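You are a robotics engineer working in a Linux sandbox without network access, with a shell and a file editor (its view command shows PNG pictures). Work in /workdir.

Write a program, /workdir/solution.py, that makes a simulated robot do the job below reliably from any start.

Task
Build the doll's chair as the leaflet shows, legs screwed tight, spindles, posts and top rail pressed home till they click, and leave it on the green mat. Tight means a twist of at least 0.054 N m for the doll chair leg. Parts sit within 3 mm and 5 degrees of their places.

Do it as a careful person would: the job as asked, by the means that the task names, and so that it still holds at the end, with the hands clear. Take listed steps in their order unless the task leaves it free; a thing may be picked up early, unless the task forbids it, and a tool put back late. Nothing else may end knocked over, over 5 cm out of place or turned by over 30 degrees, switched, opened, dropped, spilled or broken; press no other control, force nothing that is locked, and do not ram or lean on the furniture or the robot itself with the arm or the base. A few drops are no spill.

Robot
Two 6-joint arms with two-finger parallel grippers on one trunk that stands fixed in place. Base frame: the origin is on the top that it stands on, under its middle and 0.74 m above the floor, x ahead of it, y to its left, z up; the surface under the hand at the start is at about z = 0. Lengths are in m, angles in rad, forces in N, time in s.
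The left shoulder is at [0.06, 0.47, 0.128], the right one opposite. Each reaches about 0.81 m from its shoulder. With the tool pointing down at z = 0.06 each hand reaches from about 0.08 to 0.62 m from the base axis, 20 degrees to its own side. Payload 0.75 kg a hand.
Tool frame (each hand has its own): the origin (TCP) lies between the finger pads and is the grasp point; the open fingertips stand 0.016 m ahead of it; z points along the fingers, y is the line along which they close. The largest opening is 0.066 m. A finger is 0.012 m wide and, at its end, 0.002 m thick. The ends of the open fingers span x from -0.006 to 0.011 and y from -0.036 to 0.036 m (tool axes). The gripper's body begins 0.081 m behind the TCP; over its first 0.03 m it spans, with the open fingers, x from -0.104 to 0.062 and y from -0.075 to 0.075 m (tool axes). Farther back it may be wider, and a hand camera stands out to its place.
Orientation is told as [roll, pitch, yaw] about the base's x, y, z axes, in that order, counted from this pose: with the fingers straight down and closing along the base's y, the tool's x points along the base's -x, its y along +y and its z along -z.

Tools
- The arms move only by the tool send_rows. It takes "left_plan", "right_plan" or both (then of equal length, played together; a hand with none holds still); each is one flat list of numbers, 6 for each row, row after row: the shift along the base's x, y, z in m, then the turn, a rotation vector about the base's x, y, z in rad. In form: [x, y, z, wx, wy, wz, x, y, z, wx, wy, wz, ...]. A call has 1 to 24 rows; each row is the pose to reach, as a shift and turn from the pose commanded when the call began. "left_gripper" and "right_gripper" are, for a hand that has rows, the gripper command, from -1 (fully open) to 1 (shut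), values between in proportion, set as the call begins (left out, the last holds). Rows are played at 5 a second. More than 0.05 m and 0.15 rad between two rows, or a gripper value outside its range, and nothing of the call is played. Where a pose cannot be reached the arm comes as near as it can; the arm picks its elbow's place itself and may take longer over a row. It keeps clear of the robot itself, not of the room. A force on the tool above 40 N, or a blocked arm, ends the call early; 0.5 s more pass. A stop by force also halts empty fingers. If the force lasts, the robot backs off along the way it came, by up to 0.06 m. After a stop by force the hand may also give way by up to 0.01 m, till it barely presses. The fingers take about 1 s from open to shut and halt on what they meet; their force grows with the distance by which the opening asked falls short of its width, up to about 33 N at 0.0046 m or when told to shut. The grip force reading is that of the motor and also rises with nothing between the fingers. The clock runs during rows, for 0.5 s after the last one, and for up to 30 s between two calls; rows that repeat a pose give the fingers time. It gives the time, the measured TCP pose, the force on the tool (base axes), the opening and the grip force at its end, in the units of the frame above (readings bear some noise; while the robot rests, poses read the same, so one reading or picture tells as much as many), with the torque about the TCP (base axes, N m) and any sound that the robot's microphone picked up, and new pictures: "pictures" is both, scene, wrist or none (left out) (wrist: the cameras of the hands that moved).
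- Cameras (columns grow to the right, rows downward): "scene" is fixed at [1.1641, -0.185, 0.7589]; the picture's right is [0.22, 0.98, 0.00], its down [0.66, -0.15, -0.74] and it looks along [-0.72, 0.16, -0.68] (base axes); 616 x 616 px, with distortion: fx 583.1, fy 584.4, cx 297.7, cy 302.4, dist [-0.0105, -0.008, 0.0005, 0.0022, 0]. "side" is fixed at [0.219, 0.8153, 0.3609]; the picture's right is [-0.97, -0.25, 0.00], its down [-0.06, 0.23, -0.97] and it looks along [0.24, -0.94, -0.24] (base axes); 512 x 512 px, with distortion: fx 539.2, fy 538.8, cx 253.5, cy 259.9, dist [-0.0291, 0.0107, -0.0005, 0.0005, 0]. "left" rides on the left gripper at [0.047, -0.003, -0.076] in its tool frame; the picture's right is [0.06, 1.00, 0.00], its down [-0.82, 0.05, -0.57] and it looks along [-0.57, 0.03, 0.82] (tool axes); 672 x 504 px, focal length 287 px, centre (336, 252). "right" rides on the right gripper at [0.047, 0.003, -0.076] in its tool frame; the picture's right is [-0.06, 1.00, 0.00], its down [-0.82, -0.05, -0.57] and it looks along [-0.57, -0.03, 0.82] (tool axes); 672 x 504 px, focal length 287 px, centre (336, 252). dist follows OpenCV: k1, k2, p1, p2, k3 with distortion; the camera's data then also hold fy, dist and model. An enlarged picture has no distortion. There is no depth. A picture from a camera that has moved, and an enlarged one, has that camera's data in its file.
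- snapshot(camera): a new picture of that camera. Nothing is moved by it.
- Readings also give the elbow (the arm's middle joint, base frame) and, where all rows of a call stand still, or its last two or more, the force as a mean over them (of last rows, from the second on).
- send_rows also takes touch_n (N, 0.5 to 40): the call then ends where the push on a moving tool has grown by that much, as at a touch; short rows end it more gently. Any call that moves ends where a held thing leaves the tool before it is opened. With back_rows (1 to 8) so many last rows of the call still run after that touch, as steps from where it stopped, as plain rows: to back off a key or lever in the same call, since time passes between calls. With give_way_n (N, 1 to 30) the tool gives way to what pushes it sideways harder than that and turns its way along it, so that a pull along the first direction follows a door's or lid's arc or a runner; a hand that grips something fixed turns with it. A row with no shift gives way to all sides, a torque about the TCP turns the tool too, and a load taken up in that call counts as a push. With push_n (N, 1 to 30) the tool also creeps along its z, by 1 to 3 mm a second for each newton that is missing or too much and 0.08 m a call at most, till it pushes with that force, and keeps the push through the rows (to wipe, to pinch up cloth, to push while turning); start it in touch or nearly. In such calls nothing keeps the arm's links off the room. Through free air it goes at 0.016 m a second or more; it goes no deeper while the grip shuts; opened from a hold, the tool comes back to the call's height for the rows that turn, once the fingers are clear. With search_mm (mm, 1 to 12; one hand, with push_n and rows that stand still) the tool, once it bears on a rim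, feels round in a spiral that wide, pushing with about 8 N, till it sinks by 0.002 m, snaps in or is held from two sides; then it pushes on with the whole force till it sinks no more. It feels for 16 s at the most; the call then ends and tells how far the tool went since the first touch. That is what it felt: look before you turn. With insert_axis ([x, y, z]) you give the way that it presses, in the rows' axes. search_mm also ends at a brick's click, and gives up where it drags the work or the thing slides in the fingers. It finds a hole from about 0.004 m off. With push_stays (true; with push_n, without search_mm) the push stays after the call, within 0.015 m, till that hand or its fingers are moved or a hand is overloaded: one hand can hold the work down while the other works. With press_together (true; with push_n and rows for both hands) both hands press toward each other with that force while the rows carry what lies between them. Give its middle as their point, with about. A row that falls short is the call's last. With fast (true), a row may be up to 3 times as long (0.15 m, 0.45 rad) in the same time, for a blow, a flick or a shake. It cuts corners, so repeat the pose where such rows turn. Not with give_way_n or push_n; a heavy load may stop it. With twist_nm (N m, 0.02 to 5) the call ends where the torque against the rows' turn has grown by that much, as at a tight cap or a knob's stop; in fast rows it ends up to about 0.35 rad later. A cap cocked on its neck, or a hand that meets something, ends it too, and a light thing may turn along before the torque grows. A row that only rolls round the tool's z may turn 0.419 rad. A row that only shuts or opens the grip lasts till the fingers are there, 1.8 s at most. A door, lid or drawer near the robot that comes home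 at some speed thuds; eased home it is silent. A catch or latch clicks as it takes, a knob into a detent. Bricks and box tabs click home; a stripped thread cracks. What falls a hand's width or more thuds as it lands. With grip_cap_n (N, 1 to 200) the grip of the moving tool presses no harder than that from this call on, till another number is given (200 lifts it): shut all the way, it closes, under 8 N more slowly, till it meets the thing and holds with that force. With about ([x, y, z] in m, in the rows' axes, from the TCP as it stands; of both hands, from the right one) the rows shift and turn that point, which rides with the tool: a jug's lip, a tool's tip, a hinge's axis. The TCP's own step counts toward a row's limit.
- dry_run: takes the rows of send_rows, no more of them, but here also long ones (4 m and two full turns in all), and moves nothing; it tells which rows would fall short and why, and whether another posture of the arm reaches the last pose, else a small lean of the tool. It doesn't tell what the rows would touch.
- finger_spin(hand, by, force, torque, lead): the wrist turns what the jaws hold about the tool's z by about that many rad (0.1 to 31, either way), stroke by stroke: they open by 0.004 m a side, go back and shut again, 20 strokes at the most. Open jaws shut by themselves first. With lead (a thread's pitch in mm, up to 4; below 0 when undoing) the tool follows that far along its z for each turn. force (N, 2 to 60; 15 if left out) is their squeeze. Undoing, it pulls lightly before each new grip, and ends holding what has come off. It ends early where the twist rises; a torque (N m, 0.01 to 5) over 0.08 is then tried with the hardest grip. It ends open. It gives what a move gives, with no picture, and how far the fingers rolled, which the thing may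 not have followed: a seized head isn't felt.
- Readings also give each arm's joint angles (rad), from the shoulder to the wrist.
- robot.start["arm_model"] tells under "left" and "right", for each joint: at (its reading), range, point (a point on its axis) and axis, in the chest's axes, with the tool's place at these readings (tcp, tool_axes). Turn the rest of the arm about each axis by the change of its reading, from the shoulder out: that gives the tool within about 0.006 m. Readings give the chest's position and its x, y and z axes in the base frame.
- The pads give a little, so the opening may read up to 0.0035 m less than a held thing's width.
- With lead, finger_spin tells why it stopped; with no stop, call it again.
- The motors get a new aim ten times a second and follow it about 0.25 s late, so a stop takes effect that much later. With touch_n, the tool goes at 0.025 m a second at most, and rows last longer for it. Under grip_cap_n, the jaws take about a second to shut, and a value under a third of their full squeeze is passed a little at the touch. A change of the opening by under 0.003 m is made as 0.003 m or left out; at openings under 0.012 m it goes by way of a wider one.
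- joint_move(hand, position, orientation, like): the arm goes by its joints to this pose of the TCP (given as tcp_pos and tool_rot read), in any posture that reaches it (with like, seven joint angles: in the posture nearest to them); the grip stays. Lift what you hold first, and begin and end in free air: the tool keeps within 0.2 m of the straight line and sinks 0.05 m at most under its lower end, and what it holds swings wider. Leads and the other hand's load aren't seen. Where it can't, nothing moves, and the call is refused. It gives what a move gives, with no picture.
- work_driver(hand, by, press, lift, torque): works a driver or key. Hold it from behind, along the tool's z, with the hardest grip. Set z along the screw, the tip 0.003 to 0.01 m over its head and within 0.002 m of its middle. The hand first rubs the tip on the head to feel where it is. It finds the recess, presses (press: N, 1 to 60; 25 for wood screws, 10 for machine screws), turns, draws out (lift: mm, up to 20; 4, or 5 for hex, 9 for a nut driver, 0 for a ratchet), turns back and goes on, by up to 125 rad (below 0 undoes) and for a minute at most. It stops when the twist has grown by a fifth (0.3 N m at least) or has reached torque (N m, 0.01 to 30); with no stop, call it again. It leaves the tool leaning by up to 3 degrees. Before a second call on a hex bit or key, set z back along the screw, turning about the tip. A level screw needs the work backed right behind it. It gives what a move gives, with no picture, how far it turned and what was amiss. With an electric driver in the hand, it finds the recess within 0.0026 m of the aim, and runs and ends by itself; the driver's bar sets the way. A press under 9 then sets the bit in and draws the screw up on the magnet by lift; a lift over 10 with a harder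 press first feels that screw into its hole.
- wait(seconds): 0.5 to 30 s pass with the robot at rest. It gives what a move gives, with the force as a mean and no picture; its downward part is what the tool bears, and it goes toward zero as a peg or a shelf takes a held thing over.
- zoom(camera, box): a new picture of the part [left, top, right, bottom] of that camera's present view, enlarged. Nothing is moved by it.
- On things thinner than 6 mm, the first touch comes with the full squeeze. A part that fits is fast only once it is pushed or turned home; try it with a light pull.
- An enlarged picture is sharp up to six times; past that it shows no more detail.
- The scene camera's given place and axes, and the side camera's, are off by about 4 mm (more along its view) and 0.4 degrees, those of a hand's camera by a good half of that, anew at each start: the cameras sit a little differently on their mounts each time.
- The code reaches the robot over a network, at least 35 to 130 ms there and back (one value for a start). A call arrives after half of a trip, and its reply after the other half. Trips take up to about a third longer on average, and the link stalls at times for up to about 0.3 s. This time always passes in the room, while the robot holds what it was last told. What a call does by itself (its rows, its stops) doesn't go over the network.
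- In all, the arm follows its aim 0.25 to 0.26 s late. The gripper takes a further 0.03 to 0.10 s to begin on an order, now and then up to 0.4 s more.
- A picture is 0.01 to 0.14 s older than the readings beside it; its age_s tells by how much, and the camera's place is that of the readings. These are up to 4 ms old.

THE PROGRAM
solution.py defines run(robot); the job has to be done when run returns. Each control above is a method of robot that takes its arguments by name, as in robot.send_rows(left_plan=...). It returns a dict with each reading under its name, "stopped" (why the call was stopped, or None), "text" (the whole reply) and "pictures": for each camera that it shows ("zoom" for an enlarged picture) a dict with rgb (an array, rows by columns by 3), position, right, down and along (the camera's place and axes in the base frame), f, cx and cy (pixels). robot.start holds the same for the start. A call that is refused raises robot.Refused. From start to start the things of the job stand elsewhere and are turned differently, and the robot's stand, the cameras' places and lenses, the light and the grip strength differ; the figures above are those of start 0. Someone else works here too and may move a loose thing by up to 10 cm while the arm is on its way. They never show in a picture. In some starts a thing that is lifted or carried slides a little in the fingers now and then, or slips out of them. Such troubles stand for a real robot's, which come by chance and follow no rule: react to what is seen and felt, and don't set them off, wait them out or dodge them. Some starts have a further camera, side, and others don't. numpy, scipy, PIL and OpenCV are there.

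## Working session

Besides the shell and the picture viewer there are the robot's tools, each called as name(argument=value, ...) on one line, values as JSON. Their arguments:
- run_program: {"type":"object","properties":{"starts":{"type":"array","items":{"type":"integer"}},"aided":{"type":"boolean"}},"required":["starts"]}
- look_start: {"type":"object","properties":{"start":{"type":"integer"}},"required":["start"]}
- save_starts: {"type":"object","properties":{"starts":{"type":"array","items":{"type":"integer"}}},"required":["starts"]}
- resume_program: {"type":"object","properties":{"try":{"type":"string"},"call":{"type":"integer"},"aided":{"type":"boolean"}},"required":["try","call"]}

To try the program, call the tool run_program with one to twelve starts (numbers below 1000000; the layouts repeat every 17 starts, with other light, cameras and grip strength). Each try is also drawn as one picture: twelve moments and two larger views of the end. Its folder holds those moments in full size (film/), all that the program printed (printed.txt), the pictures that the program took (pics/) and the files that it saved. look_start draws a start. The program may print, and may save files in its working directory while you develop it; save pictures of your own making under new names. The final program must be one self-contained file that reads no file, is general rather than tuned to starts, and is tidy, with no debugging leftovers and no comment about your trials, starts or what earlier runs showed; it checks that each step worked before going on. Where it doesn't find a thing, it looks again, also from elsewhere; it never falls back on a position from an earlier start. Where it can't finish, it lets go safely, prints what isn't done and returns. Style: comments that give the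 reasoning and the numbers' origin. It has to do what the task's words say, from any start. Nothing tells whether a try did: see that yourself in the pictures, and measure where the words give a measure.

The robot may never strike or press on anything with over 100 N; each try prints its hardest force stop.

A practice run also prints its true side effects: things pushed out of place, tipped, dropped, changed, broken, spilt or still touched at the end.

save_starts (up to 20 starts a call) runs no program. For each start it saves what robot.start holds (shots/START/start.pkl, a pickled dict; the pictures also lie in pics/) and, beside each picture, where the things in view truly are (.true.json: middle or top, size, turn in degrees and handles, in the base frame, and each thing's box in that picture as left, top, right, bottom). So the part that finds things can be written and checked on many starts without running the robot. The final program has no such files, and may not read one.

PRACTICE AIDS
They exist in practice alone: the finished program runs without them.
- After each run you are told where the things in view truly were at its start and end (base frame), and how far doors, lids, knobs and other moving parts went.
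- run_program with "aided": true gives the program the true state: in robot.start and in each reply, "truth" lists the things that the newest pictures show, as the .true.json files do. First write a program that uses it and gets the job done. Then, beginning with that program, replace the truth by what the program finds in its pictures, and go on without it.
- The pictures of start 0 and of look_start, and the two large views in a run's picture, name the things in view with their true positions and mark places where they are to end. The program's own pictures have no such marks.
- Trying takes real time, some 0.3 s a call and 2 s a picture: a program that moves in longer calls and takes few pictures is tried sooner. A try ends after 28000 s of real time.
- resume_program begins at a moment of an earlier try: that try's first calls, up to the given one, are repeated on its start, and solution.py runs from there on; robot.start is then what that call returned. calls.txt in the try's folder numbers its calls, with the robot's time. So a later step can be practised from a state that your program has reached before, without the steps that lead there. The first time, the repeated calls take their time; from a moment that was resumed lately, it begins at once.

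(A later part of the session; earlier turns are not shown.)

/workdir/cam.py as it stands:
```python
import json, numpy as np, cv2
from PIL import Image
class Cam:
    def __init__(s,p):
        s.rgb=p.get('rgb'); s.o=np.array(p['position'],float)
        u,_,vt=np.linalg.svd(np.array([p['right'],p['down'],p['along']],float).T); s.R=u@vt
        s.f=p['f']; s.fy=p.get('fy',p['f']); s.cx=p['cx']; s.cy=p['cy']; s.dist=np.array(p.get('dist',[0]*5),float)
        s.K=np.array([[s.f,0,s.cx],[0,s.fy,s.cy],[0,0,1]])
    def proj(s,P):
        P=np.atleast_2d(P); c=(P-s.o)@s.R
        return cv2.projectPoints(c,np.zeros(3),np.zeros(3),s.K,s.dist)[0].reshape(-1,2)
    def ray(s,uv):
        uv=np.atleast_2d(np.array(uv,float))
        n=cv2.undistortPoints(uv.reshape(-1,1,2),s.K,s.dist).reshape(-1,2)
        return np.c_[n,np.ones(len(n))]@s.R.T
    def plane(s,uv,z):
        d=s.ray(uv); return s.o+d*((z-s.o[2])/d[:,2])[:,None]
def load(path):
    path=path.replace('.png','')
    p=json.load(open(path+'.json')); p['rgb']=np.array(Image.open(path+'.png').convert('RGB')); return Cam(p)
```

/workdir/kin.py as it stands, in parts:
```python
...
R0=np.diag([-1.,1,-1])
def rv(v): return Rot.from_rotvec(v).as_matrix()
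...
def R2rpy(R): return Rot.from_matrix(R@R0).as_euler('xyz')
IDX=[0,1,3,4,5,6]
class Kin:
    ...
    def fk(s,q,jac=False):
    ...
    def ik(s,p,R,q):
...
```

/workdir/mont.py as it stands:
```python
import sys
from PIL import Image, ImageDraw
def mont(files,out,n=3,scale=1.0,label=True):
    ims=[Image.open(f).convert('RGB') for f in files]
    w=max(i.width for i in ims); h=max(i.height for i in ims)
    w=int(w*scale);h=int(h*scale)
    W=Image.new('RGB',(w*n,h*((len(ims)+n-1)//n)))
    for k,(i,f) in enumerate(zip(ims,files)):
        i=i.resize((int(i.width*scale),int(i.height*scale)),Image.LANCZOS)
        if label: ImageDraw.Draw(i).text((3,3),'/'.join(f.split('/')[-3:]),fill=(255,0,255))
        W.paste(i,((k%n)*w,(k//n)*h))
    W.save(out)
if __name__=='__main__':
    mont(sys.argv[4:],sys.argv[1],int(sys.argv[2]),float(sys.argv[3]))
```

run_program(starts=[0,1,2], aided=true)

```text
start 0: the program ran to its end; ended at 12 s after 33 calls; force stops 0; side effects: none; picture: runs/004_start0/film.png
truly, at the start (base frame, m): green mat top [0.434, -0.086, 0.005], turned 139.0 degrees; doll chair seat middle [0.434, -0.086, 0.016], turned 139.0 degrees; doll chair leg middle [0.743, -0.251, 0.074], turned 139.0 degrees; doll chair leg middle [0.675, -0.192, 0.074], turned 139.0 degrees; doll chair leg middle [0.694, -0.308, 0.074], turned 139.0 degrees; doll chair leg middle [0.626, -0.249, 0.074], turned 139.0 degrees; corner post middle [0.261, 0.074, 0.069], turned 145.0 degrees; thin spindle middle [0.325, 0.139, 0.069], turned 145.0 degrees; thin spindle middle [0.284, 0.167, 0.069], turned 145.0 degrees; thin spindle middle [0.212, 0.108, 0.069], turned 145.0 degrees; thin spindle middle [0.243, 0.196, 0.069], turned 145.0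 degrees; thin spindle middle [0.202, 0.225, 0.069], turned 145.0 degrees; corner post middle [0.163, 0.142, 0.069], turned 145.0 degrees; top rail middle [0.602, -0.345, 0.021], turned 139.0 degrees; spindle tray middle [0.223, 0.124, 0.008], turned 145.0 degrees; leaflet middle [0.189, -0.297, 0.133], turned 144.0 degrees
truly, at the end (base frame, m): green mat top [0.434, -0.086, 0.005], turned 139.0 degrees; doll chair seat middle [0.434, -0.086, 0.016], turned 139.0 degrees; doll chair leg middle [0.743, -0.251, 0.074], turned 139.0 degrees; doll chair leg middle [0.675, -0.192, 0.074], turned 139.0 degrees; doll chair leg middle [0.694, -0.308, 0.074], turned 139.0 degrees; doll chair leg middle [0.626, -0.249, 0.074], turned 139.0 degrees; corner post middle [0.261, 0.074, 0.069], turned 145.0 degrees; thin spindle middle [0.325, 0.139, 0.069], turned 145.0 degrees; thin spindle middle [0.284, 0.167, 0.069], turned 145.0 degrees; thin spindle middle [0.212, 0.108, 0.069], turned 145.0 degrees; thin spindle middle [0.243, 0.196, 0.069], turned 145.0 degrees; thin spindle middle [0.202, 0.225, 0.069], turned 145.0 degrees; corner post middle [0.163, 0.142, 0.069], turned 145.0 degrees; top rail middle [0.602, -0.345, 0.021], turned 139.0 degrees; spindle tray middle [0.223, 0.124, 0.008], turned 145.0 degrees; leg tray middle [0.653, -0.286, 0.008], turned 139.0 degrees
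it found no way there; nothing moved
it found no way there; nothing moved
it found no way there; nothing moved
it found no way there; nothing moved
it found no way there; nothing moved
it found no way there; nothing moved
it found no way there; nothing moved
it found no way there; nothing moved
it found no way there; nothing moved
it found no way there; nothing moved
it found no way there; nothing moved
it found no way there; nothing moved
it found no way there; nothing moved
it found no way there; nothing moved
it found no way there; nothing moved
it found no way there; nothing moved
it found no way there; nothing moved
it found no way there; nothing moved
it found no way there; nothing moved
it found no way there; nothing moved
it found no way there; nothing moved
it found no way there; nothing moved
it found no way there; nothing moved
it found no way there; nothing moved
it found no way there; nothing moved
it found no way there; nothing moved
it found no way there; nothing moved
7.506580591201782

start 1: the program ran to its end; ended at 13 s after 34 calls; force stops 0; side effects: none; picture: runs/004_start1/film.png
truly, at the start (base frame, m): green mat top [0.386, -0.073, 0.005], turned -130.0 degrees; doll chair seat middle [0.386, -0.073, 0.016], turned -130.0 degrees; doll chair leg middle [0.732, -0.221, 0.074], turned 150.0 degrees; doll chair leg middle [0.654, -0.175, 0.074], turned 150.0 degrees; doll chair leg middle [0.694, -0.285, 0.074], turned 150.0 degrees; doll chair leg middle [0.616, -0.24, 0.074], turned 150.0 degrees; corner post middle [0.235, 0.073, 0.069], turned 129.0 degrees; thin spindle middle [0.315, 0.117, 0.069], turned 129.0 degrees; thin spindle middle [0.283, 0.156, 0.069], turned 129.0 degrees; thin spindle middle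 [0.197, 0.12, 0.069], turned 129.0 degrees; thin spindle middle [0.252, 0.195, 0.069], turned 129.0 degrees; thin spindle middle [0.221, 0.235, 0.069], turned 129.0 degrees; corner post middle [0.16, 0.167, 0.069], turned 129.0 degrees; top rail middle [0.61, -0.339, 0.021], turned 150.0 degrees; green mat middle [0.386, -0.073, 0.003], turned -130.0 degrees; spindle tray middle [0.213, 0.132, 0.008], turned 129.0 degrees
truly, at the end (base frame, m): green mat top [0.386, -0.073, 0.005], turned -130.0 degrees; doll chair seat middle [0.386, -0.073, 0.016], turned -130.0 degrees; doll chair leg middle [0.732, -0.221, 0.074], turned 150.0 degrees; doll chair leg middle [0.654, -0.175, 0.074], turned 150.0 degrees; doll chair leg middle [0.694, -0.285, 0.074], turned 150.0 degrees; doll chair leg middle [0.616, -0.24, 0.074], turned 150.0 degrees; corner post middle [0.235, 0.073, 0.069], turned 129.0 degrees; thin spindle middle [0.315, 0.117, 0.069], turned 129.0 degrees; thin spindle middle [0.283, 0.156, 0.069], turned 129.0 degrees; thin spindle middle [0.197, 0.12, 0.069], turned 129.0 degrees; thin spindle middle [0.252, 0.195, 0.069], turned 129.0 degrees; thin spindle middle [0.221, 0.235, 0.069], turned 129.0 degrees; corner post middle [0.16, 0.167, 0.069], turned 129.0 degrees; top rail middle [0.61, -0.339, 0.021], turned 150.0 degrees; spindle tray middle [0.213, 0.132, 0.008], turned 129.0 degrees; leg tray middle [0.65, -0.271, 0.008], turned 150.0 degrees
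it found no way there; nothing moved
it found no way there; nothing moved
it found no way there; nothing moved
it found no way there; nothing moved
it found no way there; nothing moved
it found no way there; nothing moved
it found no way there; nothing moved
it found no way there; nothing moved
it found no way there; nothing moved
it found no way there; nothing moved
it found no way there; nothing moved
it found no way there; nothing moved
it found no way there; nothing moved
it found no way there; nothing moved
it found no way there; nothing moved
it found no way there; nothing moved
it found no way there; nothing moved
it found no way there; nothing moved
it found no way there; nothing moved
it found no way there; nothing moved
it found no way there; nothing moved
it found no way there; nothing moved
it found no way there; nothing moved
it found no way there; nothing moved
it found no way there; nothing moved
it found no way there; nothing moved
10.757123708724976

start 2: the program ran to its end; ended at 9 s after 33 calls; force stops 0; side effects: none; picture: runs/004_start2/film.png
truly, at the start (base frame, m): green mat top [0.411, -0.058, 0.005], turned -37.0 degrees; doll chair seat middle [0.411, -0.058, 0.016], turned -37.0 degrees; doll chair leg middle [0.711, -0.229, 0.074], turned 137.0 degrees; doll chair leg middle [0.645, -0.168, 0.074], turned 137.0 degrees; doll chair leg middle [0.66, -0.284, 0.074], turned 137.0 degrees; doll chair leg middle [0.594, -0.222, 0.074], turned 137.0 degrees; corner post middle [0.246, 0.089, 0.069], turned 130.0 degrees; thin spindle middle [0.325, 0.136, 0.069], turned 130.0 degrees; thin spindle middle [0.293, 0.174, 0.069], turned 130.0 degrees; thin spindle middle [0.208, 0.135, 0.069], turned 130.0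 degrees; thin spindle middle [0.26, 0.212, 0.069], turned 130.0 degrees; thin spindle middle [0.228, 0.25, 0.069], turned 130.0 degrees; corner post middle [0.169, 0.181, 0.069], turned 130.0 degrees; top rail middle [0.566, -0.318, 0.021], turned 137.0 degrees; leaflet middle [0.192, -0.283, 0.133], turned 124.0 degrees; green mat middle [0.411, -0.058, 0.003], turned -37.0 degrees
truly, at the end (base frame, m): green mat top [0.411, -0.058, 0.005], turned -37.0 degrees; doll chair seat middle [0.411, -0.058, 0.016], turned -37.0 degrees; doll chair leg middle [0.711, -0.229, 0.074], turned 137.0 degrees; doll chair leg middle [0.645, -0.168, 0.074], turned 137.0 degrees; doll chair leg middle [0.66, -0.284, 0.074], turned 137.0 degrees; doll chair leg middle [0.594, -0.222, 0.074], turned 137.0 degrees; corner post middle [0.246, 0.089, 0.069], turned 130.0 degrees; thin spindle middle [0.325, 0.136, 0.069], turned 130.0 degrees; thin spindle middle [0.293, 0.174, 0.069], turned 130.0 degrees; thin spindle middle [0.208, 0.135, 0.069], turned 130.0 degrees; thin spindle middle [0.26, 0.212, 0.069], turned 130.0 degrees; thin spindle middle [0.228, 0.25, 0.069], turned 130.0 degrees; corner post middle [0.169, 0.181, 0.069], turned 130.0 degrees; top rail middle [0.566, -0.318, 0.021], turned 137.0 degrees; spindle tray middle [0.223, 0.148, 0.008], turned 130.0 degrees; leg tray middle [0.62, -0.26, 0.008], turned 137.0 degrees
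it found no way there; nothing moved
it found no way there; nothing moved
it found no way there; nothing moved
it found no way there; nothing moved
it found no way there; nothing moved
it found no way there; nothing moved
it found no way there; nothing moved
it found no way there; nothing moved
it found no way there; nothing moved
it found no way there; nothing moved
it found no way there; nothing moved
it found no way there; nothing moved
it found no way there; nothing moved
it found no way there; nothing moved
it found no way there; nothing moved
it found no way there; nothing moved
it found no way there; nothing moved
it found no way there; nothing moved
it found no way there; nothing moved
it found no way there; nothing moved
it found no way there; nothing moved
it found no way there; nothing moved
it found no way there; nothing moved
it found no way there; nothing moved
it found no way there; nothing moved
it found no way there; nothing moved
it found no way there; nothing moved
7.786890983581543
```

```bash
cd /workdir; ls runs; cat runs/00[456]*/printed.txt
```

```text
002_start0
003_start0
004_start0
004_start1
004_start2
it found no way there; nothing moved
it found no way there; nothing moved
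it found no way there; nothing moved
it found no way there; nothing moved
it found no way there; nothing moved
it found no way there; nothing moved
it found no way there; nothing moved
it found no way there; nothing moved
it found no way there; nothing moved
it found no way there; nothing moved
it found no way there; nothing moved
it found no way there; nothing moved
it found no way there; nothing moved
it found no way there; nothing moved
it found no way there; nothing moved
it found no way there; nothing moved
it found no way there; nothing moved
it found no way there; nothing moved
it found no way there; nothing moved
it found no way there; nothing moved
it found no way there; nothing moved
it found no way there; nothing moved
it found no way there; nothing moved
it found no way there; nothing moved
it found no way there; nothing moved
it found no way there; nothing moved
it found no way there; nothing moved
7.506580591201782
it found no way there; nothing moved
it found no way there; nothing moved
it found no way there; nothing moved
it found no way there; nothing moved
it found no way there; nothing moved
it found no way there; nothing moved
it found no way there; nothing moved
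it found no way there; nothing moved
it found no way there; nothing moved
it found no way there; nothing moved
it found no way there; nothing moved
it found no way there; nothing moved
it found no way there; nothing moved
it found no way there; nothing moved
it found no way there; nothing moved
it found no way there; nothing moved
it found no way there; nothing moved
it found no way there; nothing moved
it found no way there; nothing moved
it found no way there; nothing moved
it found no way there; nothing moved
it found no way there; nothing moved
it found no way there; nothing moved
it found no way there; nothing moved
it found no way there; nothing moved
it found no way there; nothing moved
10.757123708724976
it found no way there; nothing moved
it found no way there; nothing moved
it found no way there; nothing moved
it found no way there; nothing moved
it found no way there; nothing moved
it found no way there; nothing moved
it found no way there; nothing moved
it found no way there; nothing moved
it found no way there; nothing moved
it found no way there; nothing moved
it found no way there; nothing moved
it found no way there; nothing moved
it found no way there; nothing moved
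it found no way there; nothing moved
it found no way there; nothing moved
it found no way there; nothing moved
it found no way there; nothing moved
it found no way there; nothing moved
it found no way there; nothing moved
it found no way there; nothing moved
it found no way there; nothing moved
it found no way there; nothing moved
it found no way there; nothing moved
it found no way there; nothing moved
it found no way there; nothing moved
it found no way there; nothing moved
it found no way there; nothing moved
7.786890983581543
```

```bash
cd /workdir; python3 -c "
import pickle,numpy as np
from kin import *
np.set_printoptions(precision=3,suppress=True,linewidth=200)
for s in (0,1):
  st,log=pickle.load(open(f'runs/004_start{s}/log.pkl','rb'))
  for n,k,r,dt in log: print(n,{a:(np.array(b) if isinstance(b,list) else b) for a,b in k.items()},r['stopped'],r.get('right_joint angles'),r.get('left_joint angles'),round(dt,1))
K={h:Kin(st['arm_model'][h]) for h in ('left','right')}
c=np.array([0.434,-0.086,0.016])
rng=np.random.default_rng(1)
for h in ('right','left'):
        y0=0.75 if h=='right' else -0.95
        for i in range(6):
            yaw=y0+rng.uniform(-1.5,1.5)
            z=rng.uniform(0.13,0.27)
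            R=rv([0,0,yaw])@rv([rng.uniform(-.15,.15),rng.uniform(-0.05,0.4),0])@R0
            cam=c+[0,0,0.011]
            d=R@np.array([-0.27,0,0.96])
            cam=cam-d*(z+0.076)/abs(d[2])
            p=cam-R@[0.047,0,-0.076]
            print(p,R2rpy(R),K[h].ik(p,R,K[h].at))
"
```

```text
joint_move {'hand': 'left', 'position': array([0.3 , 0.3 , 0.33]), 'orientation': array([0, 0, 0])} None [0.668, -0.014, 0.0, 1.319, -0.003, 1.85, 0.668] [0.62, -0.143, 0.0, 1.408, 0.0, 1.894, 0.618] 1.1
joint_move {'hand': 'right', 'position': array([ 0.5 , -0.45,  0.33]), 'orientation': array([0, 0, 0])} None [0.047, 0.463, 0.0, 0.571, -0.005, 2.126, 0.049] [0.618, -0.143, 0.0, 1.41, 0.0, 1.894, 0.618] 1.2
joint_move {'hand': 'right', 'position': array([ 0.436, -0.104,  0.211]), 'orientation': array([0.099, 0.134, 0.192])} None [0.717, 0.85, 0.0, 0.309, 0.168, 2.056, 0.606] [0.618, -0.145, 0.0, 1.41, 0.0, 1.894, 0.618] 1.3
send_rows {'right_plan': array([0, 0, 0, 0, 0, 0, 0, 0, 0, 0, 0, 0]), 'pictures': 'wrist'} None [0.721, 0.867, 0.0, 0.239, 0.171, 2.094, 0.609] [0.618, -0.145, 0.0, 1.41, 0.0, 1.894, 0.618] 1.7
joint_move {'hand': 'right', 'position': array([ 0.5 , -0.45,  0.33]), 'orientation': array([0, 0, 0])} None [0.044, 0.49, 0.0, 0.553, 0.002, 2.126, 0.045] [0.618, -0.145, 0.0, 1.412, 0.0, 1.894, 0.618] 1.6
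joint_move {'hand': 'left', 'position': array([0.3 , 0.3 , 0.33]), 'orientation': array([0, 0, 0])} None [0.045, 0.489, 0.0, 0.555, 0.002, 2.126, 0.044] [0.618, -0.147, 0.0, 1.414, 0.0, 1.894, 0.618] 0.6
joint_move {'hand': 'left', 'position': array([0.3 , 0.3 , 0.33]), 'orientation': array([0, 0, 0])} None [0.344, 0.11, 0.0, 1.487, -0.002, 1.559, 0.34] [0.62, -0.145, 0.0, 1.408, 0.0, 1.892, 0.616] 1.3
joint_move {'hand': 'right', 'position': array([ 0.5 , -0.45,  0.33]), 'orientation': array([0, 0, 0])} None [0.049, 0.463, 0.0, 0.567, -0.003, 2.126, 0.047] [0.62, -0.147, 0.0, 1.412, 0.0, 1.892, 0.616] 1.4
joint_move {'hand': 'right', 'position': array([ 0.388, -0.091,  0.211]), 'orientation': array([0.099, 0.134, 0.192])} None [0.798, 0.604, 0.0, 0.756, 0.161, 1.843, 0.646] [0.62, -0.147, 0.0, 1.414, 0.0, 1.892, 0.614] 1.3
send_rows {'right_plan': array([0, 0, 0, 0, 0, 0, 0, 0, 0, 0, 0, 0]), 'pictures': 'wrist'} None [0.796, 0.607, 0.0, 0.756, 0.161, 1.843, 0.646] [0.62, -0.147, 0.0, 1.414, 0.0, 1.892, 0.614] 2.0
joint_move {'hand': 'right', 'position': array([ 0.358, -0.049,  0.232]), 'orientation': array([-0.012, -0.022, -0.631])} None [0.963, 0.719, 0.0, 0.478, -0.019, 1.976, 1.576] [0.62, -0.148, 0.0, 1.414, 0.0, 1.892, 0.614] 1.2
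send_rows {'right_plan': array([0, 0, 0, 0, 0, 0, 0, 0, 0, 0, 0, 0]), 'pictures': 'wrist'} None [0.963, 0.721, 0.0, 0.48, -0.019, 1.972, 1.581] [0.62, -0.148, 0.0, 1.415, 0.0, 1.892, 0.614] 1.5
joint_move {'hand': 'right', 'position': array([ 0.5 , -0.45,  0.33]), 'orientation': array([0, 0, 0])} None [0.044, 0.494, 0.0, 0.548, -0.003, 2.131, 0.047] [0.62, -0.148, 0.0, 1.415, 0.0, 1.892, 0.614] 1.5
joint_move {'hand': 'left', 'position': array([0.3 , 0.3 , 0.33]), 'orientation': array([0, 0, 0])} None [0.044, 0.494, 0.0, 0.55, -0.002, 2.131, 0.047] [0.62, -0.15, 0.0, 1.415, 0.0, 1.892, 0.614] 0.6
[ 0.451 -0.031  0.279] [-0.112  0.376  0.764] (array([ 0.869,  1.059, -0.113, -0.07 ,  2.578,  0.047]), np.float64(0.08903875981942505))
[ 0.436 -0.104  0.211] [0.099 0.134 0.192] (array([0.714, 0.883, 0.219, 0.177, 2.1  , 0.613]), np.float64(1.3581442470655958e-08))
[ 0.45  -0.081  0.154] [0.077 0.192 0.906] (array([ 0.766,  1.134, -0.041,  0.058,  2.249, -0.104]), np.float64(0.018185883708707412))
[ 0.427 -0.073  0.261] [-0.06   0.154  0.235] (array([ 0.811,  1.005, -0.113,  0.041,  2.411,  0.597]), np.float64(0.035932302737186034))
[ 0.427 -0.066  0.211] [-0.089  0.068 -0.351] (array([0.823, 0.963, 0.097, 0.033, 2.189, 1.186]), np.float64(0.02285427546084845))
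[ 0.436 -0.043  0.184] [-0.005  0.391  1.5  ] (array([ 0.923,  1.147, -0.08 , -0.241,  2.388, -0.706]), np.float64(0.04730423822931967))
[ 0.416 -0.097  0.255] [0.012 0.075 0.435] (array([ 0.989,  1.043, -0.044,  0.063,  2.165,  1.449]), np.float64(0.11145878891756121))
[ 0.452 -0.041  0.293] [ 0.005  0.002 -1.968] (array([ 0.918,  0.966, -0.018, -0.004,  2.192, -1.046]), np.float64(0.09374535410621795))
[ 0.467 -0.117  0.254] [ 0.035  0.363 -0.573] (array([ 0.938,  1.112, -0.044,  0.07 ,  2.409,  0.403]), np.float64(0.18277408507850545))
[ 0.461 -0.061  0.232] [-0.012 -0.022 -2.331] (array([ 0.917,  1.012,  0.066,  0.02 ,  2.072, -1.402]), np.float64(0.09664036462143302))
[ 0.408 -0.079  0.273] [ 0.028  0.067 -0.525] (array([ 1.004,  1.015, -0.044,  0.006,  2.243,  0.482]), np.float64(0.10808231267391735))
[ 0.461 -0.085  0.218] [0.003 0.289 0.07 ] (array([ 0.877,  1.119, -0.044,  0.197,  2.229,  1.023]), np.float64(0.12861228292621563))
```

```bash
cd /workdir
cat > topview.py <<'EOF'
from cam import *
import sys
def top(s):
    c=load(f'shots/{s}/pics/000_scene')
    S=500; X0,Y0=-0.2,0.65
    u,v=np.meshgrid(np.arange(int(1.35*S)),np.arange(int(1.15*S)))
    P=np.stack([X0+v/S,-(Y0+0.05)+u/S,0*u],-1).reshape(-1,3)
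    uv=c.proj(P).astype(np.float32).reshape(*u.shape,2)
    im=cv2.remap(c.rgb,uv[...,0],uv[...,1],cv2.INTER_LINEAR)
    px=lambda x,y:(int((y+Y0+0.05)*S),int((x-X0)*S))
    for sy,col in((0.47,(255,0,0)),(-0.47,(0,0,255))):
        for r in (0.02,0.5,0.55,0.75): cv2.circle(im,px(0.06,sy),int(r*S),col,1,cv2.LINE_AA)
    T=[]
    for n in ('scene','left','right','side'):
        try: T+=json.load(open(f'shots/{s}/pics/000_{n}.true.json'))['things']
        except: pass
    for t in T:
        p=t.get('centre',t.get('top'));a=np.radians(t['yaw']);sx,sy=t['size'][:2]
        pts=[px(p[0]+i*sx/2*np.cos(a)-j*sy/2*np.sin(a),p[1]+i*sx/2*np.sin(a)+j*sy/2*np.cos(a)) for i,j in((1,1),(1,-1),(-1,-1),(-1,1))]
        cv2.polylines(im,[np.array(pts)],True,(255,0,255),1,cv2.LINE_AA)
    cv2.putText(im,str(s),(5,25),0,1,(255,255,0),2)
    return im
ims=[top(s) for s in (0,5,6,10,13,16)]
Image.fromarray(np.vstack([np.hstack(ims[:3]),np.hstack(ims[3:])])).save('view/a.png')
EOF
python3 topview.py
```

```text
(no output)
```

View /workdir/view/a.png

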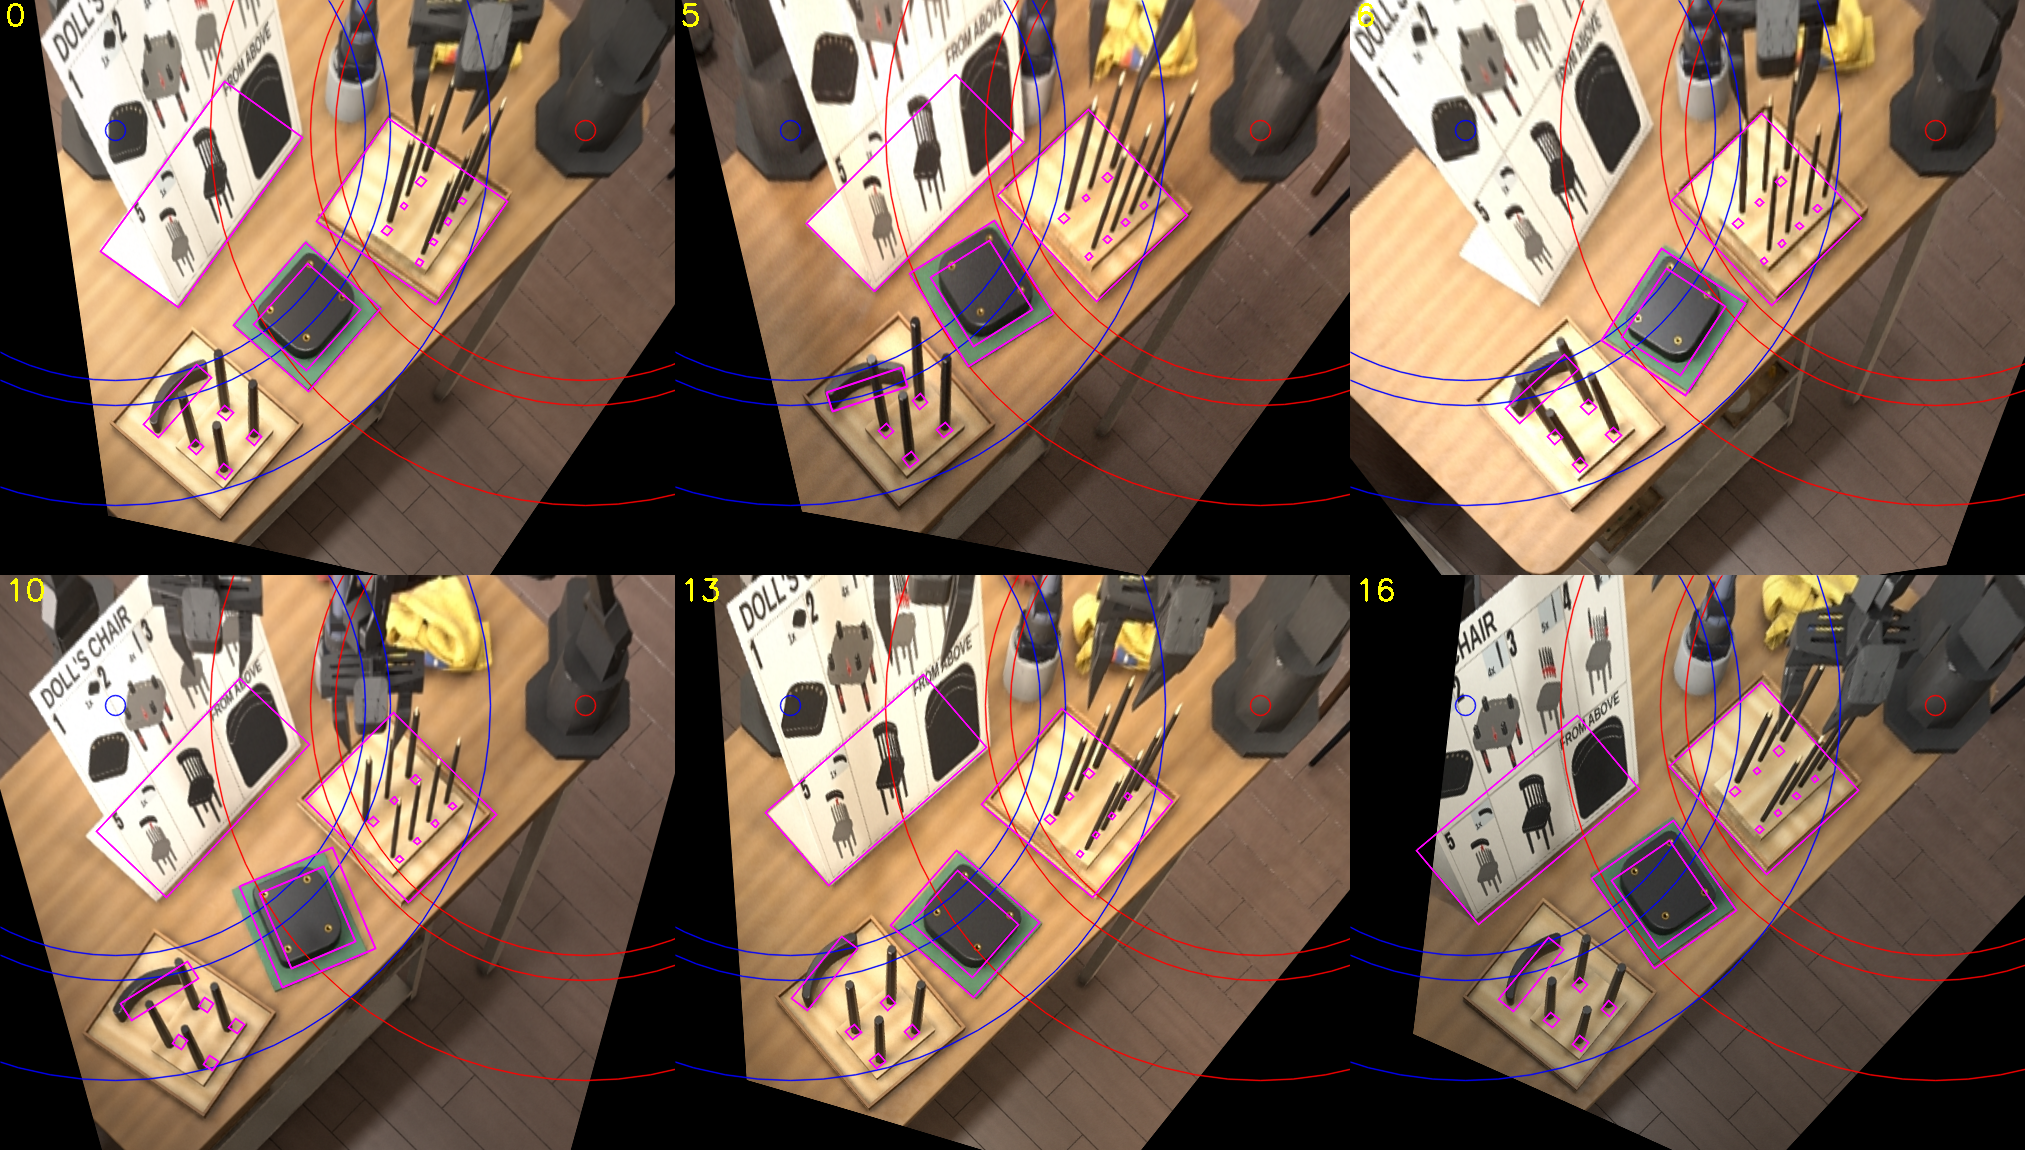

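```bash
cd /workdir; python3 -c "
import pickle,numpy as np
from kin import *
np.set_printoptions(precision=2,suppress=True,linewidth=200)
st=pickle.load(open('shots/0/start.pkl','rb'))
K=Kin(st['arm_model']['right'])
log=pickle.load(open('runs/003_start0/log.pkl','rb'))
p=np.array([0.43,-0.12,0.22]);R=R0.copy()
D=[];T=[]
for i,(n,k,r,dt) in enumerate(log[5:-2]):
    row=np.array(k['right_plan']);p=p+row[:3];R=rv(row[3:])@R
    q=np.array(r['right_joint angles'])[IDX]
    qc,_=K.ik(p,R,q)
    J=K.fk(q,True)[2]
    D.append(q-qc);T.append(J.T@np.r_[r['right_contact_force'],r['right_wrist_torque']])
D=np.array(D);T=np.array(T)
import matplotlib; matplotlib.use('Agg'); import matplotlib.pyplot as plt
f,a=plt.subplots(2,6,figsize=(20,7))
for j in range(6):
    A=np.c_[T[:,j],np.ones(len(T))]
    c=np.linalg.lstsq(A,D[:,j],rcond=None)[0]
    print(j,'kp',1/c[0],'off',c[1]*1e3,'res',np.std(A@c-D[:,j])*1e3,'range',T[:,j].min(),T[:,j].max())
    a[0,j].plot(T[:,j],D[:,j]*1e3,'.'); a[1,j].plot(D[:,j]*1e3)
plt.tight_layout();plt.savefig('view/a.png',dpi=80)
"
```

```text
Traceback (most recent call last):
  File "<string>", line 17, in <module>
    import matplotlib; matplotlib.use('Agg'); import matplotlib.pyplot as plt
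    ^^^^^^^^^^^^^^^^^
ModuleNotFoundError: No module named 'matplotlib'
```

View /workdir/view/a.png

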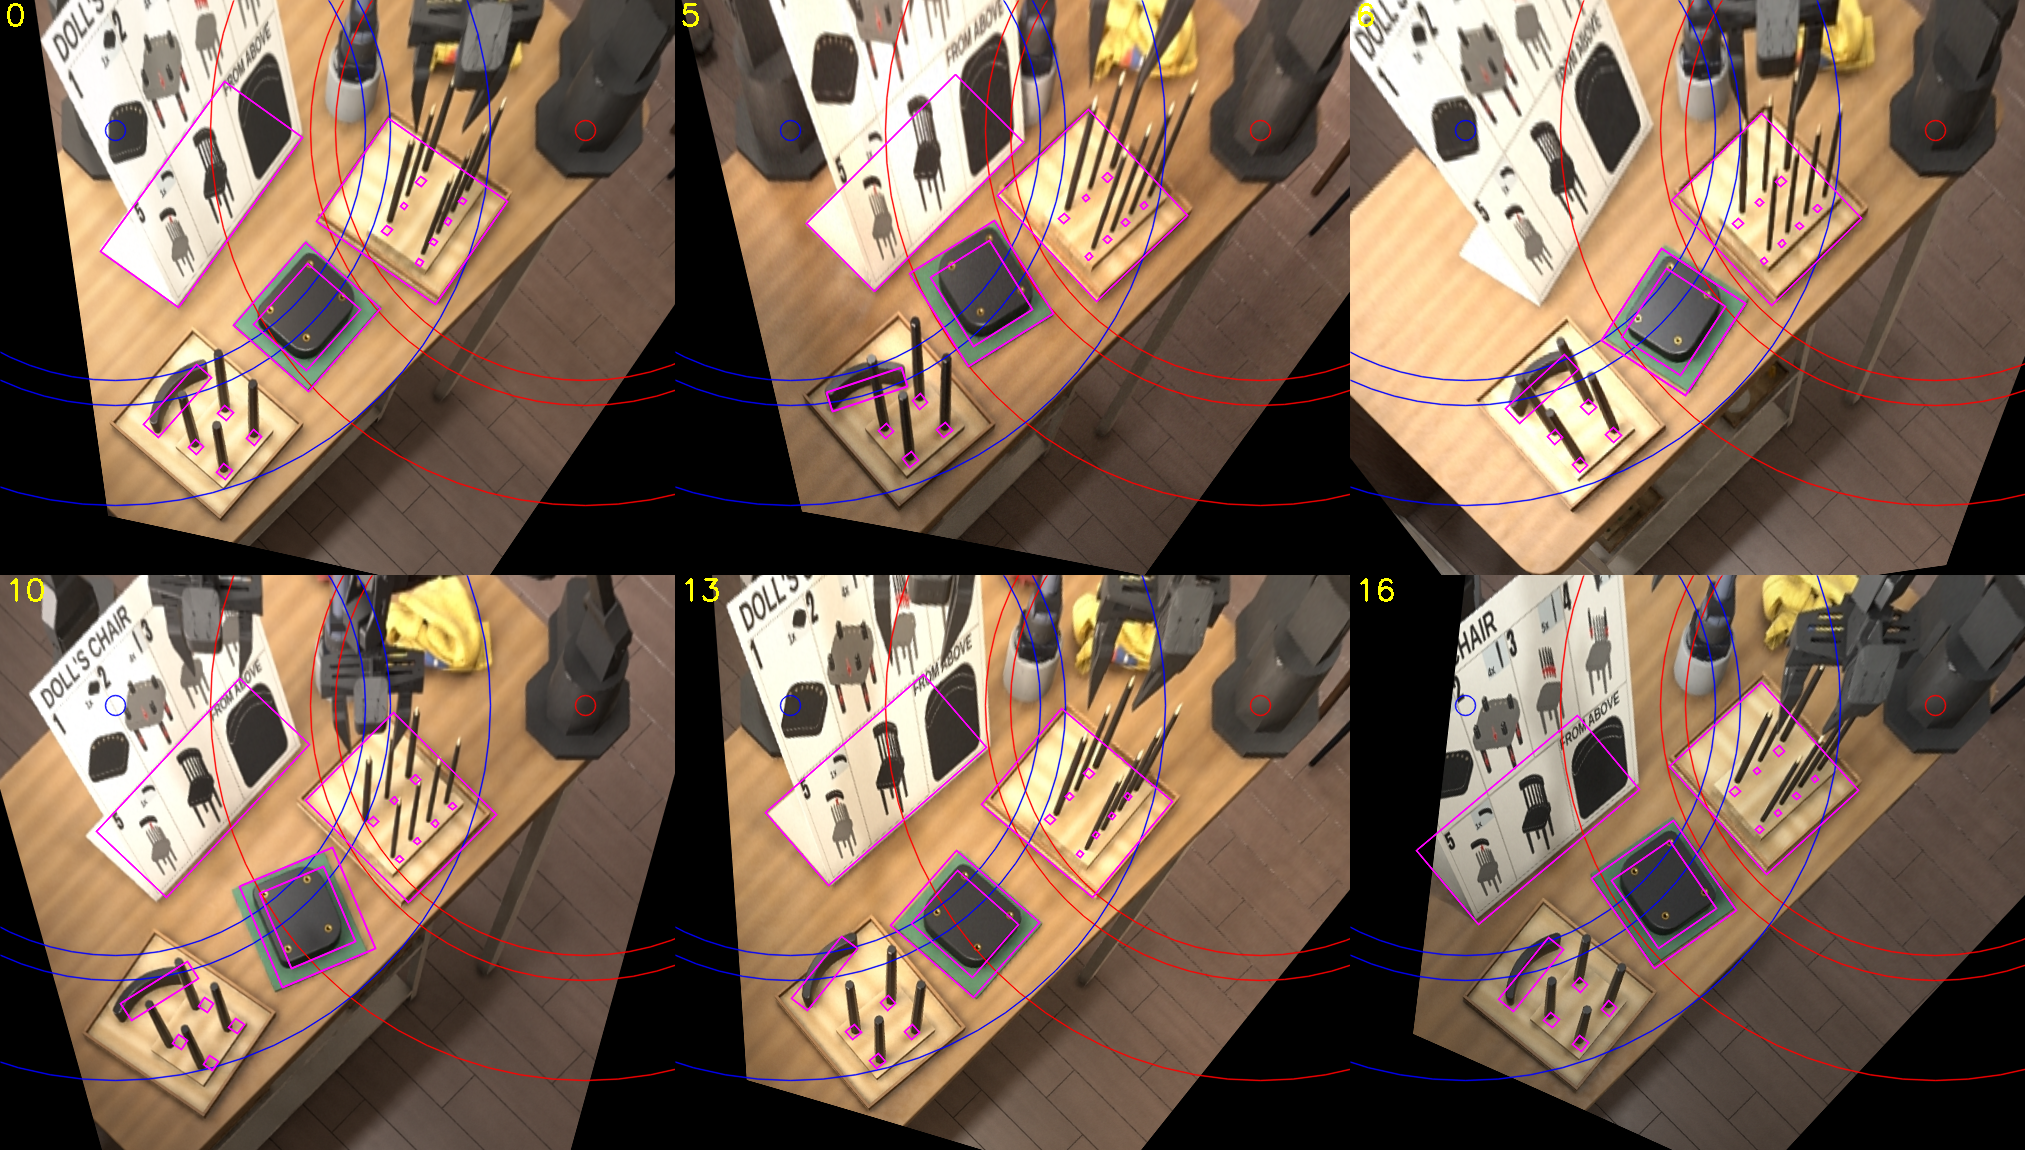

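```bash
cd /workdir; rm -f view/a.png; cat > plot.py <<'EOF'
import numpy as np, cv2
COL=[(200,0,0),(0,0,200),(0,140,0),(200,0,200),(0,160,160),(0,0,0)]
def panel(series,title='',w=330,h=240,line=False,equal=False):
    im=np.full((h,w,3),255,np.uint8)
    X=np.concatenate([np.asarray(s[0],float) for s in series]);Y=np.concatenate([np.asarray(s[1],float) for s in series])
    x0,x1,y0,y1=X.min(),X.max()+1e-9,Y.min(),Y.max()+1e-9
    sx,sy=(w-20)/(x1-x0),(h-40)/(y1-y0)
    if equal: sx=sy=min(sx,sy)
    for k,(x,y) in enumerate(series):
        P=np.c_[10+(np.asarray(x)-x0)*sx,h-20-(np.asarray(y)-y0)*sy].astype(np.int32)
        if line: cv2.polylines(im,[P],False,COL[k%6],1,cv2.LINE_AA)
        for p in P: cv2.circle(im,tuple(int(a) for a in p),1,COL[k%6],-1)
    cv2.putText(im,f'{title} y {y0:.3g}..{y1:.3g}',(3,12),0,0.4,(0,0,0),1,cv2.LINE_AA)
    cv2.putText(im,f'x {x0:.3g}..{x1:.3g}',(3,h-4),0,0.4,(0,0,0),1,cv2.LINE_AA)
    cv2.rectangle(im,(0,0),(w-1,h-1),(180,180,180))
    return im
def grid(ps,n,out):
    ps=list(ps)+[np.full_like(ps[0],255)]*(-len(ps)%n)
    cv2.imwrite(out,np.vstack([np.hstack(ps[i:i+n]) for i in range(0,len(ps),n)]))
EOF
python3 -c "
import pickle,numpy as np
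from kin import *
from plot import *
np.set_printoptions(precision=2,suppress=True,linewidth=200)
st=pickle.load(open('shots/0/start.pkl','rb'))
K=Kin(st['arm_model']['right'])
log=pickle.load(open('runs/003_start0/log.pkl','rb'))
p=np.array([0.43,-0.12,0.22]);R=R0.copy()
D=[];T=[]
for i,(n,k,r,dt) in enumerate(log[5:-2]):
    row=np.array(k['right_plan']);p=p+row[:3];R=rv(row[3:])@R
    q=np.array(r['right_joint angles'])[IDX]
    qc,_=K.ik(p,R,q)
    J=K.fk(q,True)[2]
    D.append(q-qc);T.append(J.T@np.r_[r['right_contact_force'],r['right_wrist_torque']])
D=np.array(D);T=np.array(T)
ps=[]
for j in range(6):
    A=np.c_[T[:,j],np.ones(len(T))]
    c=np.linalg.lstsq(A,D[:,j],rcond=None)[0]
    print(j,'kp',1/c[0],'off',c[1]*1e3,'res',np.std(A@c-D[:,j])*1e3,'range',T[:,j].min(),T[:,j].max())
    ps.append(panel([(T[:,j],D[:,j]*1e3)],f'j{j}',w=260,h=200))
for j in range(6): ps.append(panel([(np.arange(len(D)),D[:,j]*1e3)],f'j{j}',line=True,w=260,h=200))
grid(ps,6,'view/a.png')
"
```

```text
0 kp 557.6422211460425 off 0.4328304286115315 res 2.641222764394798 range -0.8896519437664843 0.8054210242298481
1 kp -115.62788440012366 off 22.318609692701365 res 8.187585271381217 range -1.83059286706802 2.2758744802339694
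2 kp 365.32876139627007 off 8.907907096633332 res 6.6156383398714915 range -3.865487356190944 3.5412627825935976
3 kp 317.2300336698226 off -1.8627376935456434 res 3.067175075262967 range -0.2549147603868432 0.3092794372440054
4 kp -682.2139310462858 off -1.056171561692685 res 4.465269063959231 range -3.487263613659798 2.9318266891864324
5 kp 39.447973372104876 off 0.9371062050367225 res 2.6324328247431894 range -0.07112137977564473 0.08400690352736119
```

View /workdir/view/a.png

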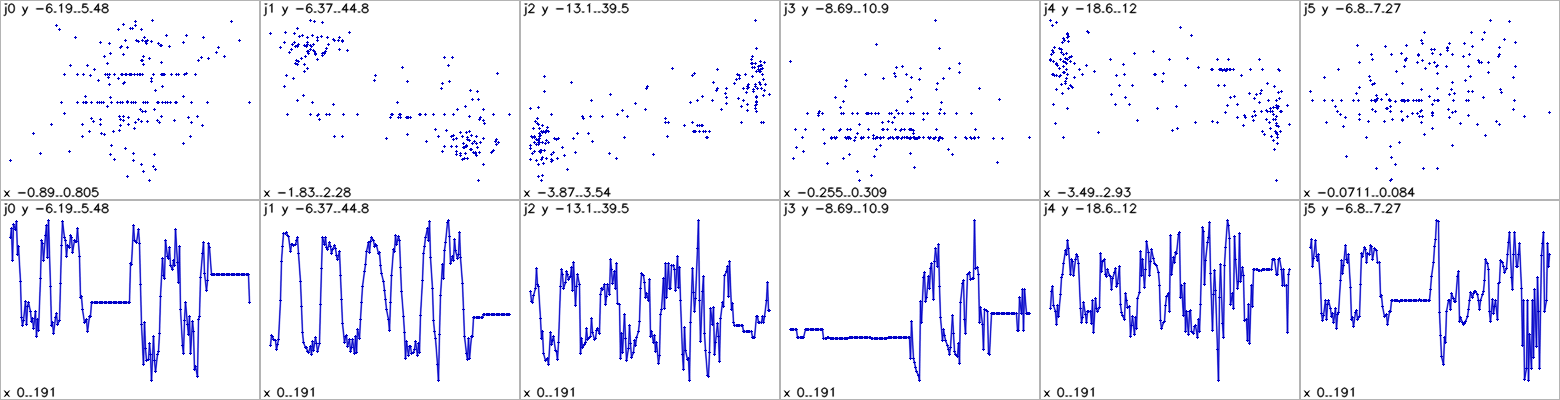

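```bash
cd /workdir; cat > solution.py <<'EOF'
import numpy as np, pickle
def run(robot):
    L=[]
    robot.joint_move(hand='left',position=[0.42,0.42,0.25],orientation=[0,-1.2,0])
    robot.joint_move(hand='right',position=[0.42,-0.47,0.33],orientation=[0,0,0])
    r=robot.joint_move(hand='right',position=[0.62,-0.47,0.3],orientation=[0,-1.0,0])
    r=robot.send_rows(right_plan=[0]*18,right_gripper=0.7,pictures='scene'); L.append(r)
    for cam,box in (('side',[60,0,512,400]),('side',[30,100,200,270]),('scene',[0,200,300,500])):
        L.append(robot.zoom(camera=cam,box=box))
    pickle.dump(L,open('log.pkl','wb'))
EOF
```

```text
(no output)
```

run_program(starts=[0])

```text
start 0: the program ran to its end; ended at 9 s after 7 calls; force stops 0; side effects: none; picture: runs/005_start0/film.png
truly, at the start (base frame, m): green mat top [0.434, -0.086, 0.005], turned 139.0 degrees; doll chair seat middle [0.434, -0.086, 0.016], turned 139.0 degrees; doll chair leg middle [0.743, -0.251, 0.074], turned 139.0 degrees; doll chair leg middle [0.675, -0.192, 0.074], turned 139.0 degrees; doll chair leg middle [0.694, -0.308, 0.074], turned 139.0 degrees; doll chair leg middle [0.626, -0.249, 0.074], turned 139.0 degrees; corner post middle [0.261, 0.074, 0.069], turned 145.0 degrees; thin spindle middle [0.325, 0.139, 0.069], turned 145.0 degrees; thin spindle middle [0.284, 0.167, 0.069], turned 145.0 degrees; thin spindle middle [0.212, 0.108, 0.069], turned 145.0 degrees; thin spindle middle [0.243, 0.196, 0.069], turned 145.0 degrees; thin spindle middle [0.202, 0.225, 0.069], turned 145.0 degrees; corner post middle [0.163, 0.142, 0.069], turned 145.0 degrees; top rail middle [0.602, -0.345, 0.021], turned 139.0 degrees; spindle tray middle [0.223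, 0.124, 0.008], turned 145.0 degrees; leaflet middle [0.189, -0.297, 0.133], turned 144.0 degrees
truly, at the end (base frame, m): green mat top [0.434, -0.086, 0.005], turned 139.0 degrees; doll chair seat middle [0.434, -0.086, 0.016], turned 139.0 degrees; doll chair leg middle [0.743, -0.251, 0.074], turned 139.0 degrees; doll chair leg middle [0.675, -0.192, 0.074], turned 139.0 degrees; doll chair leg middle [0.694, -0.308, 0.074], turned 139.0 degrees; doll chair leg middle [0.626, -0.249, 0.074], turned 139.0 degrees; corner post middle [0.261, 0.074, 0.069], turned 145.0 degrees; thin spindle middle [0.325, 0.139, 0.069], turned 145.0 degrees; thin spindle middle [0.284, 0.167, 0.069], turned 145.0 degrees; thin spindle middle [0.212, 0.108, 0.069], turned 145.0 degrees; thin spindle middle [0.243, 0.196, 0.069], turned 145.0 degrees; thin spindle middle [0.202, 0.225, 0.069], turned 145.0 degrees; corner post middle [0.163, 0.142, 0.069], turned 145.0 degrees; top rail middle [0.602, -0.345, 0.021], turned 139.0 degrees; leg tray middle [0.653, -0.286, 0.008], turned 139.0 degrees; spindle tray middle [0.223, 0.124, 0.008], turned 145.0 degrees
```

```bash
cd /workdir; ls runs/005*/pics; python3 mont.py view/a.png 3 1 $(ls runs/005*/pics/*.png | grep -v /000_)
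```

```text
000_left.json
000_left.png
000_right.json
000_right.png
000_scene.json
000_scene.png
000_side.json
000_side.png
005_scene.json
005_scene.png
006_zoom.json
006_zoom.png
007_zoom.json
007_zoom.png
008_zoom.json
008_zoom.png
```

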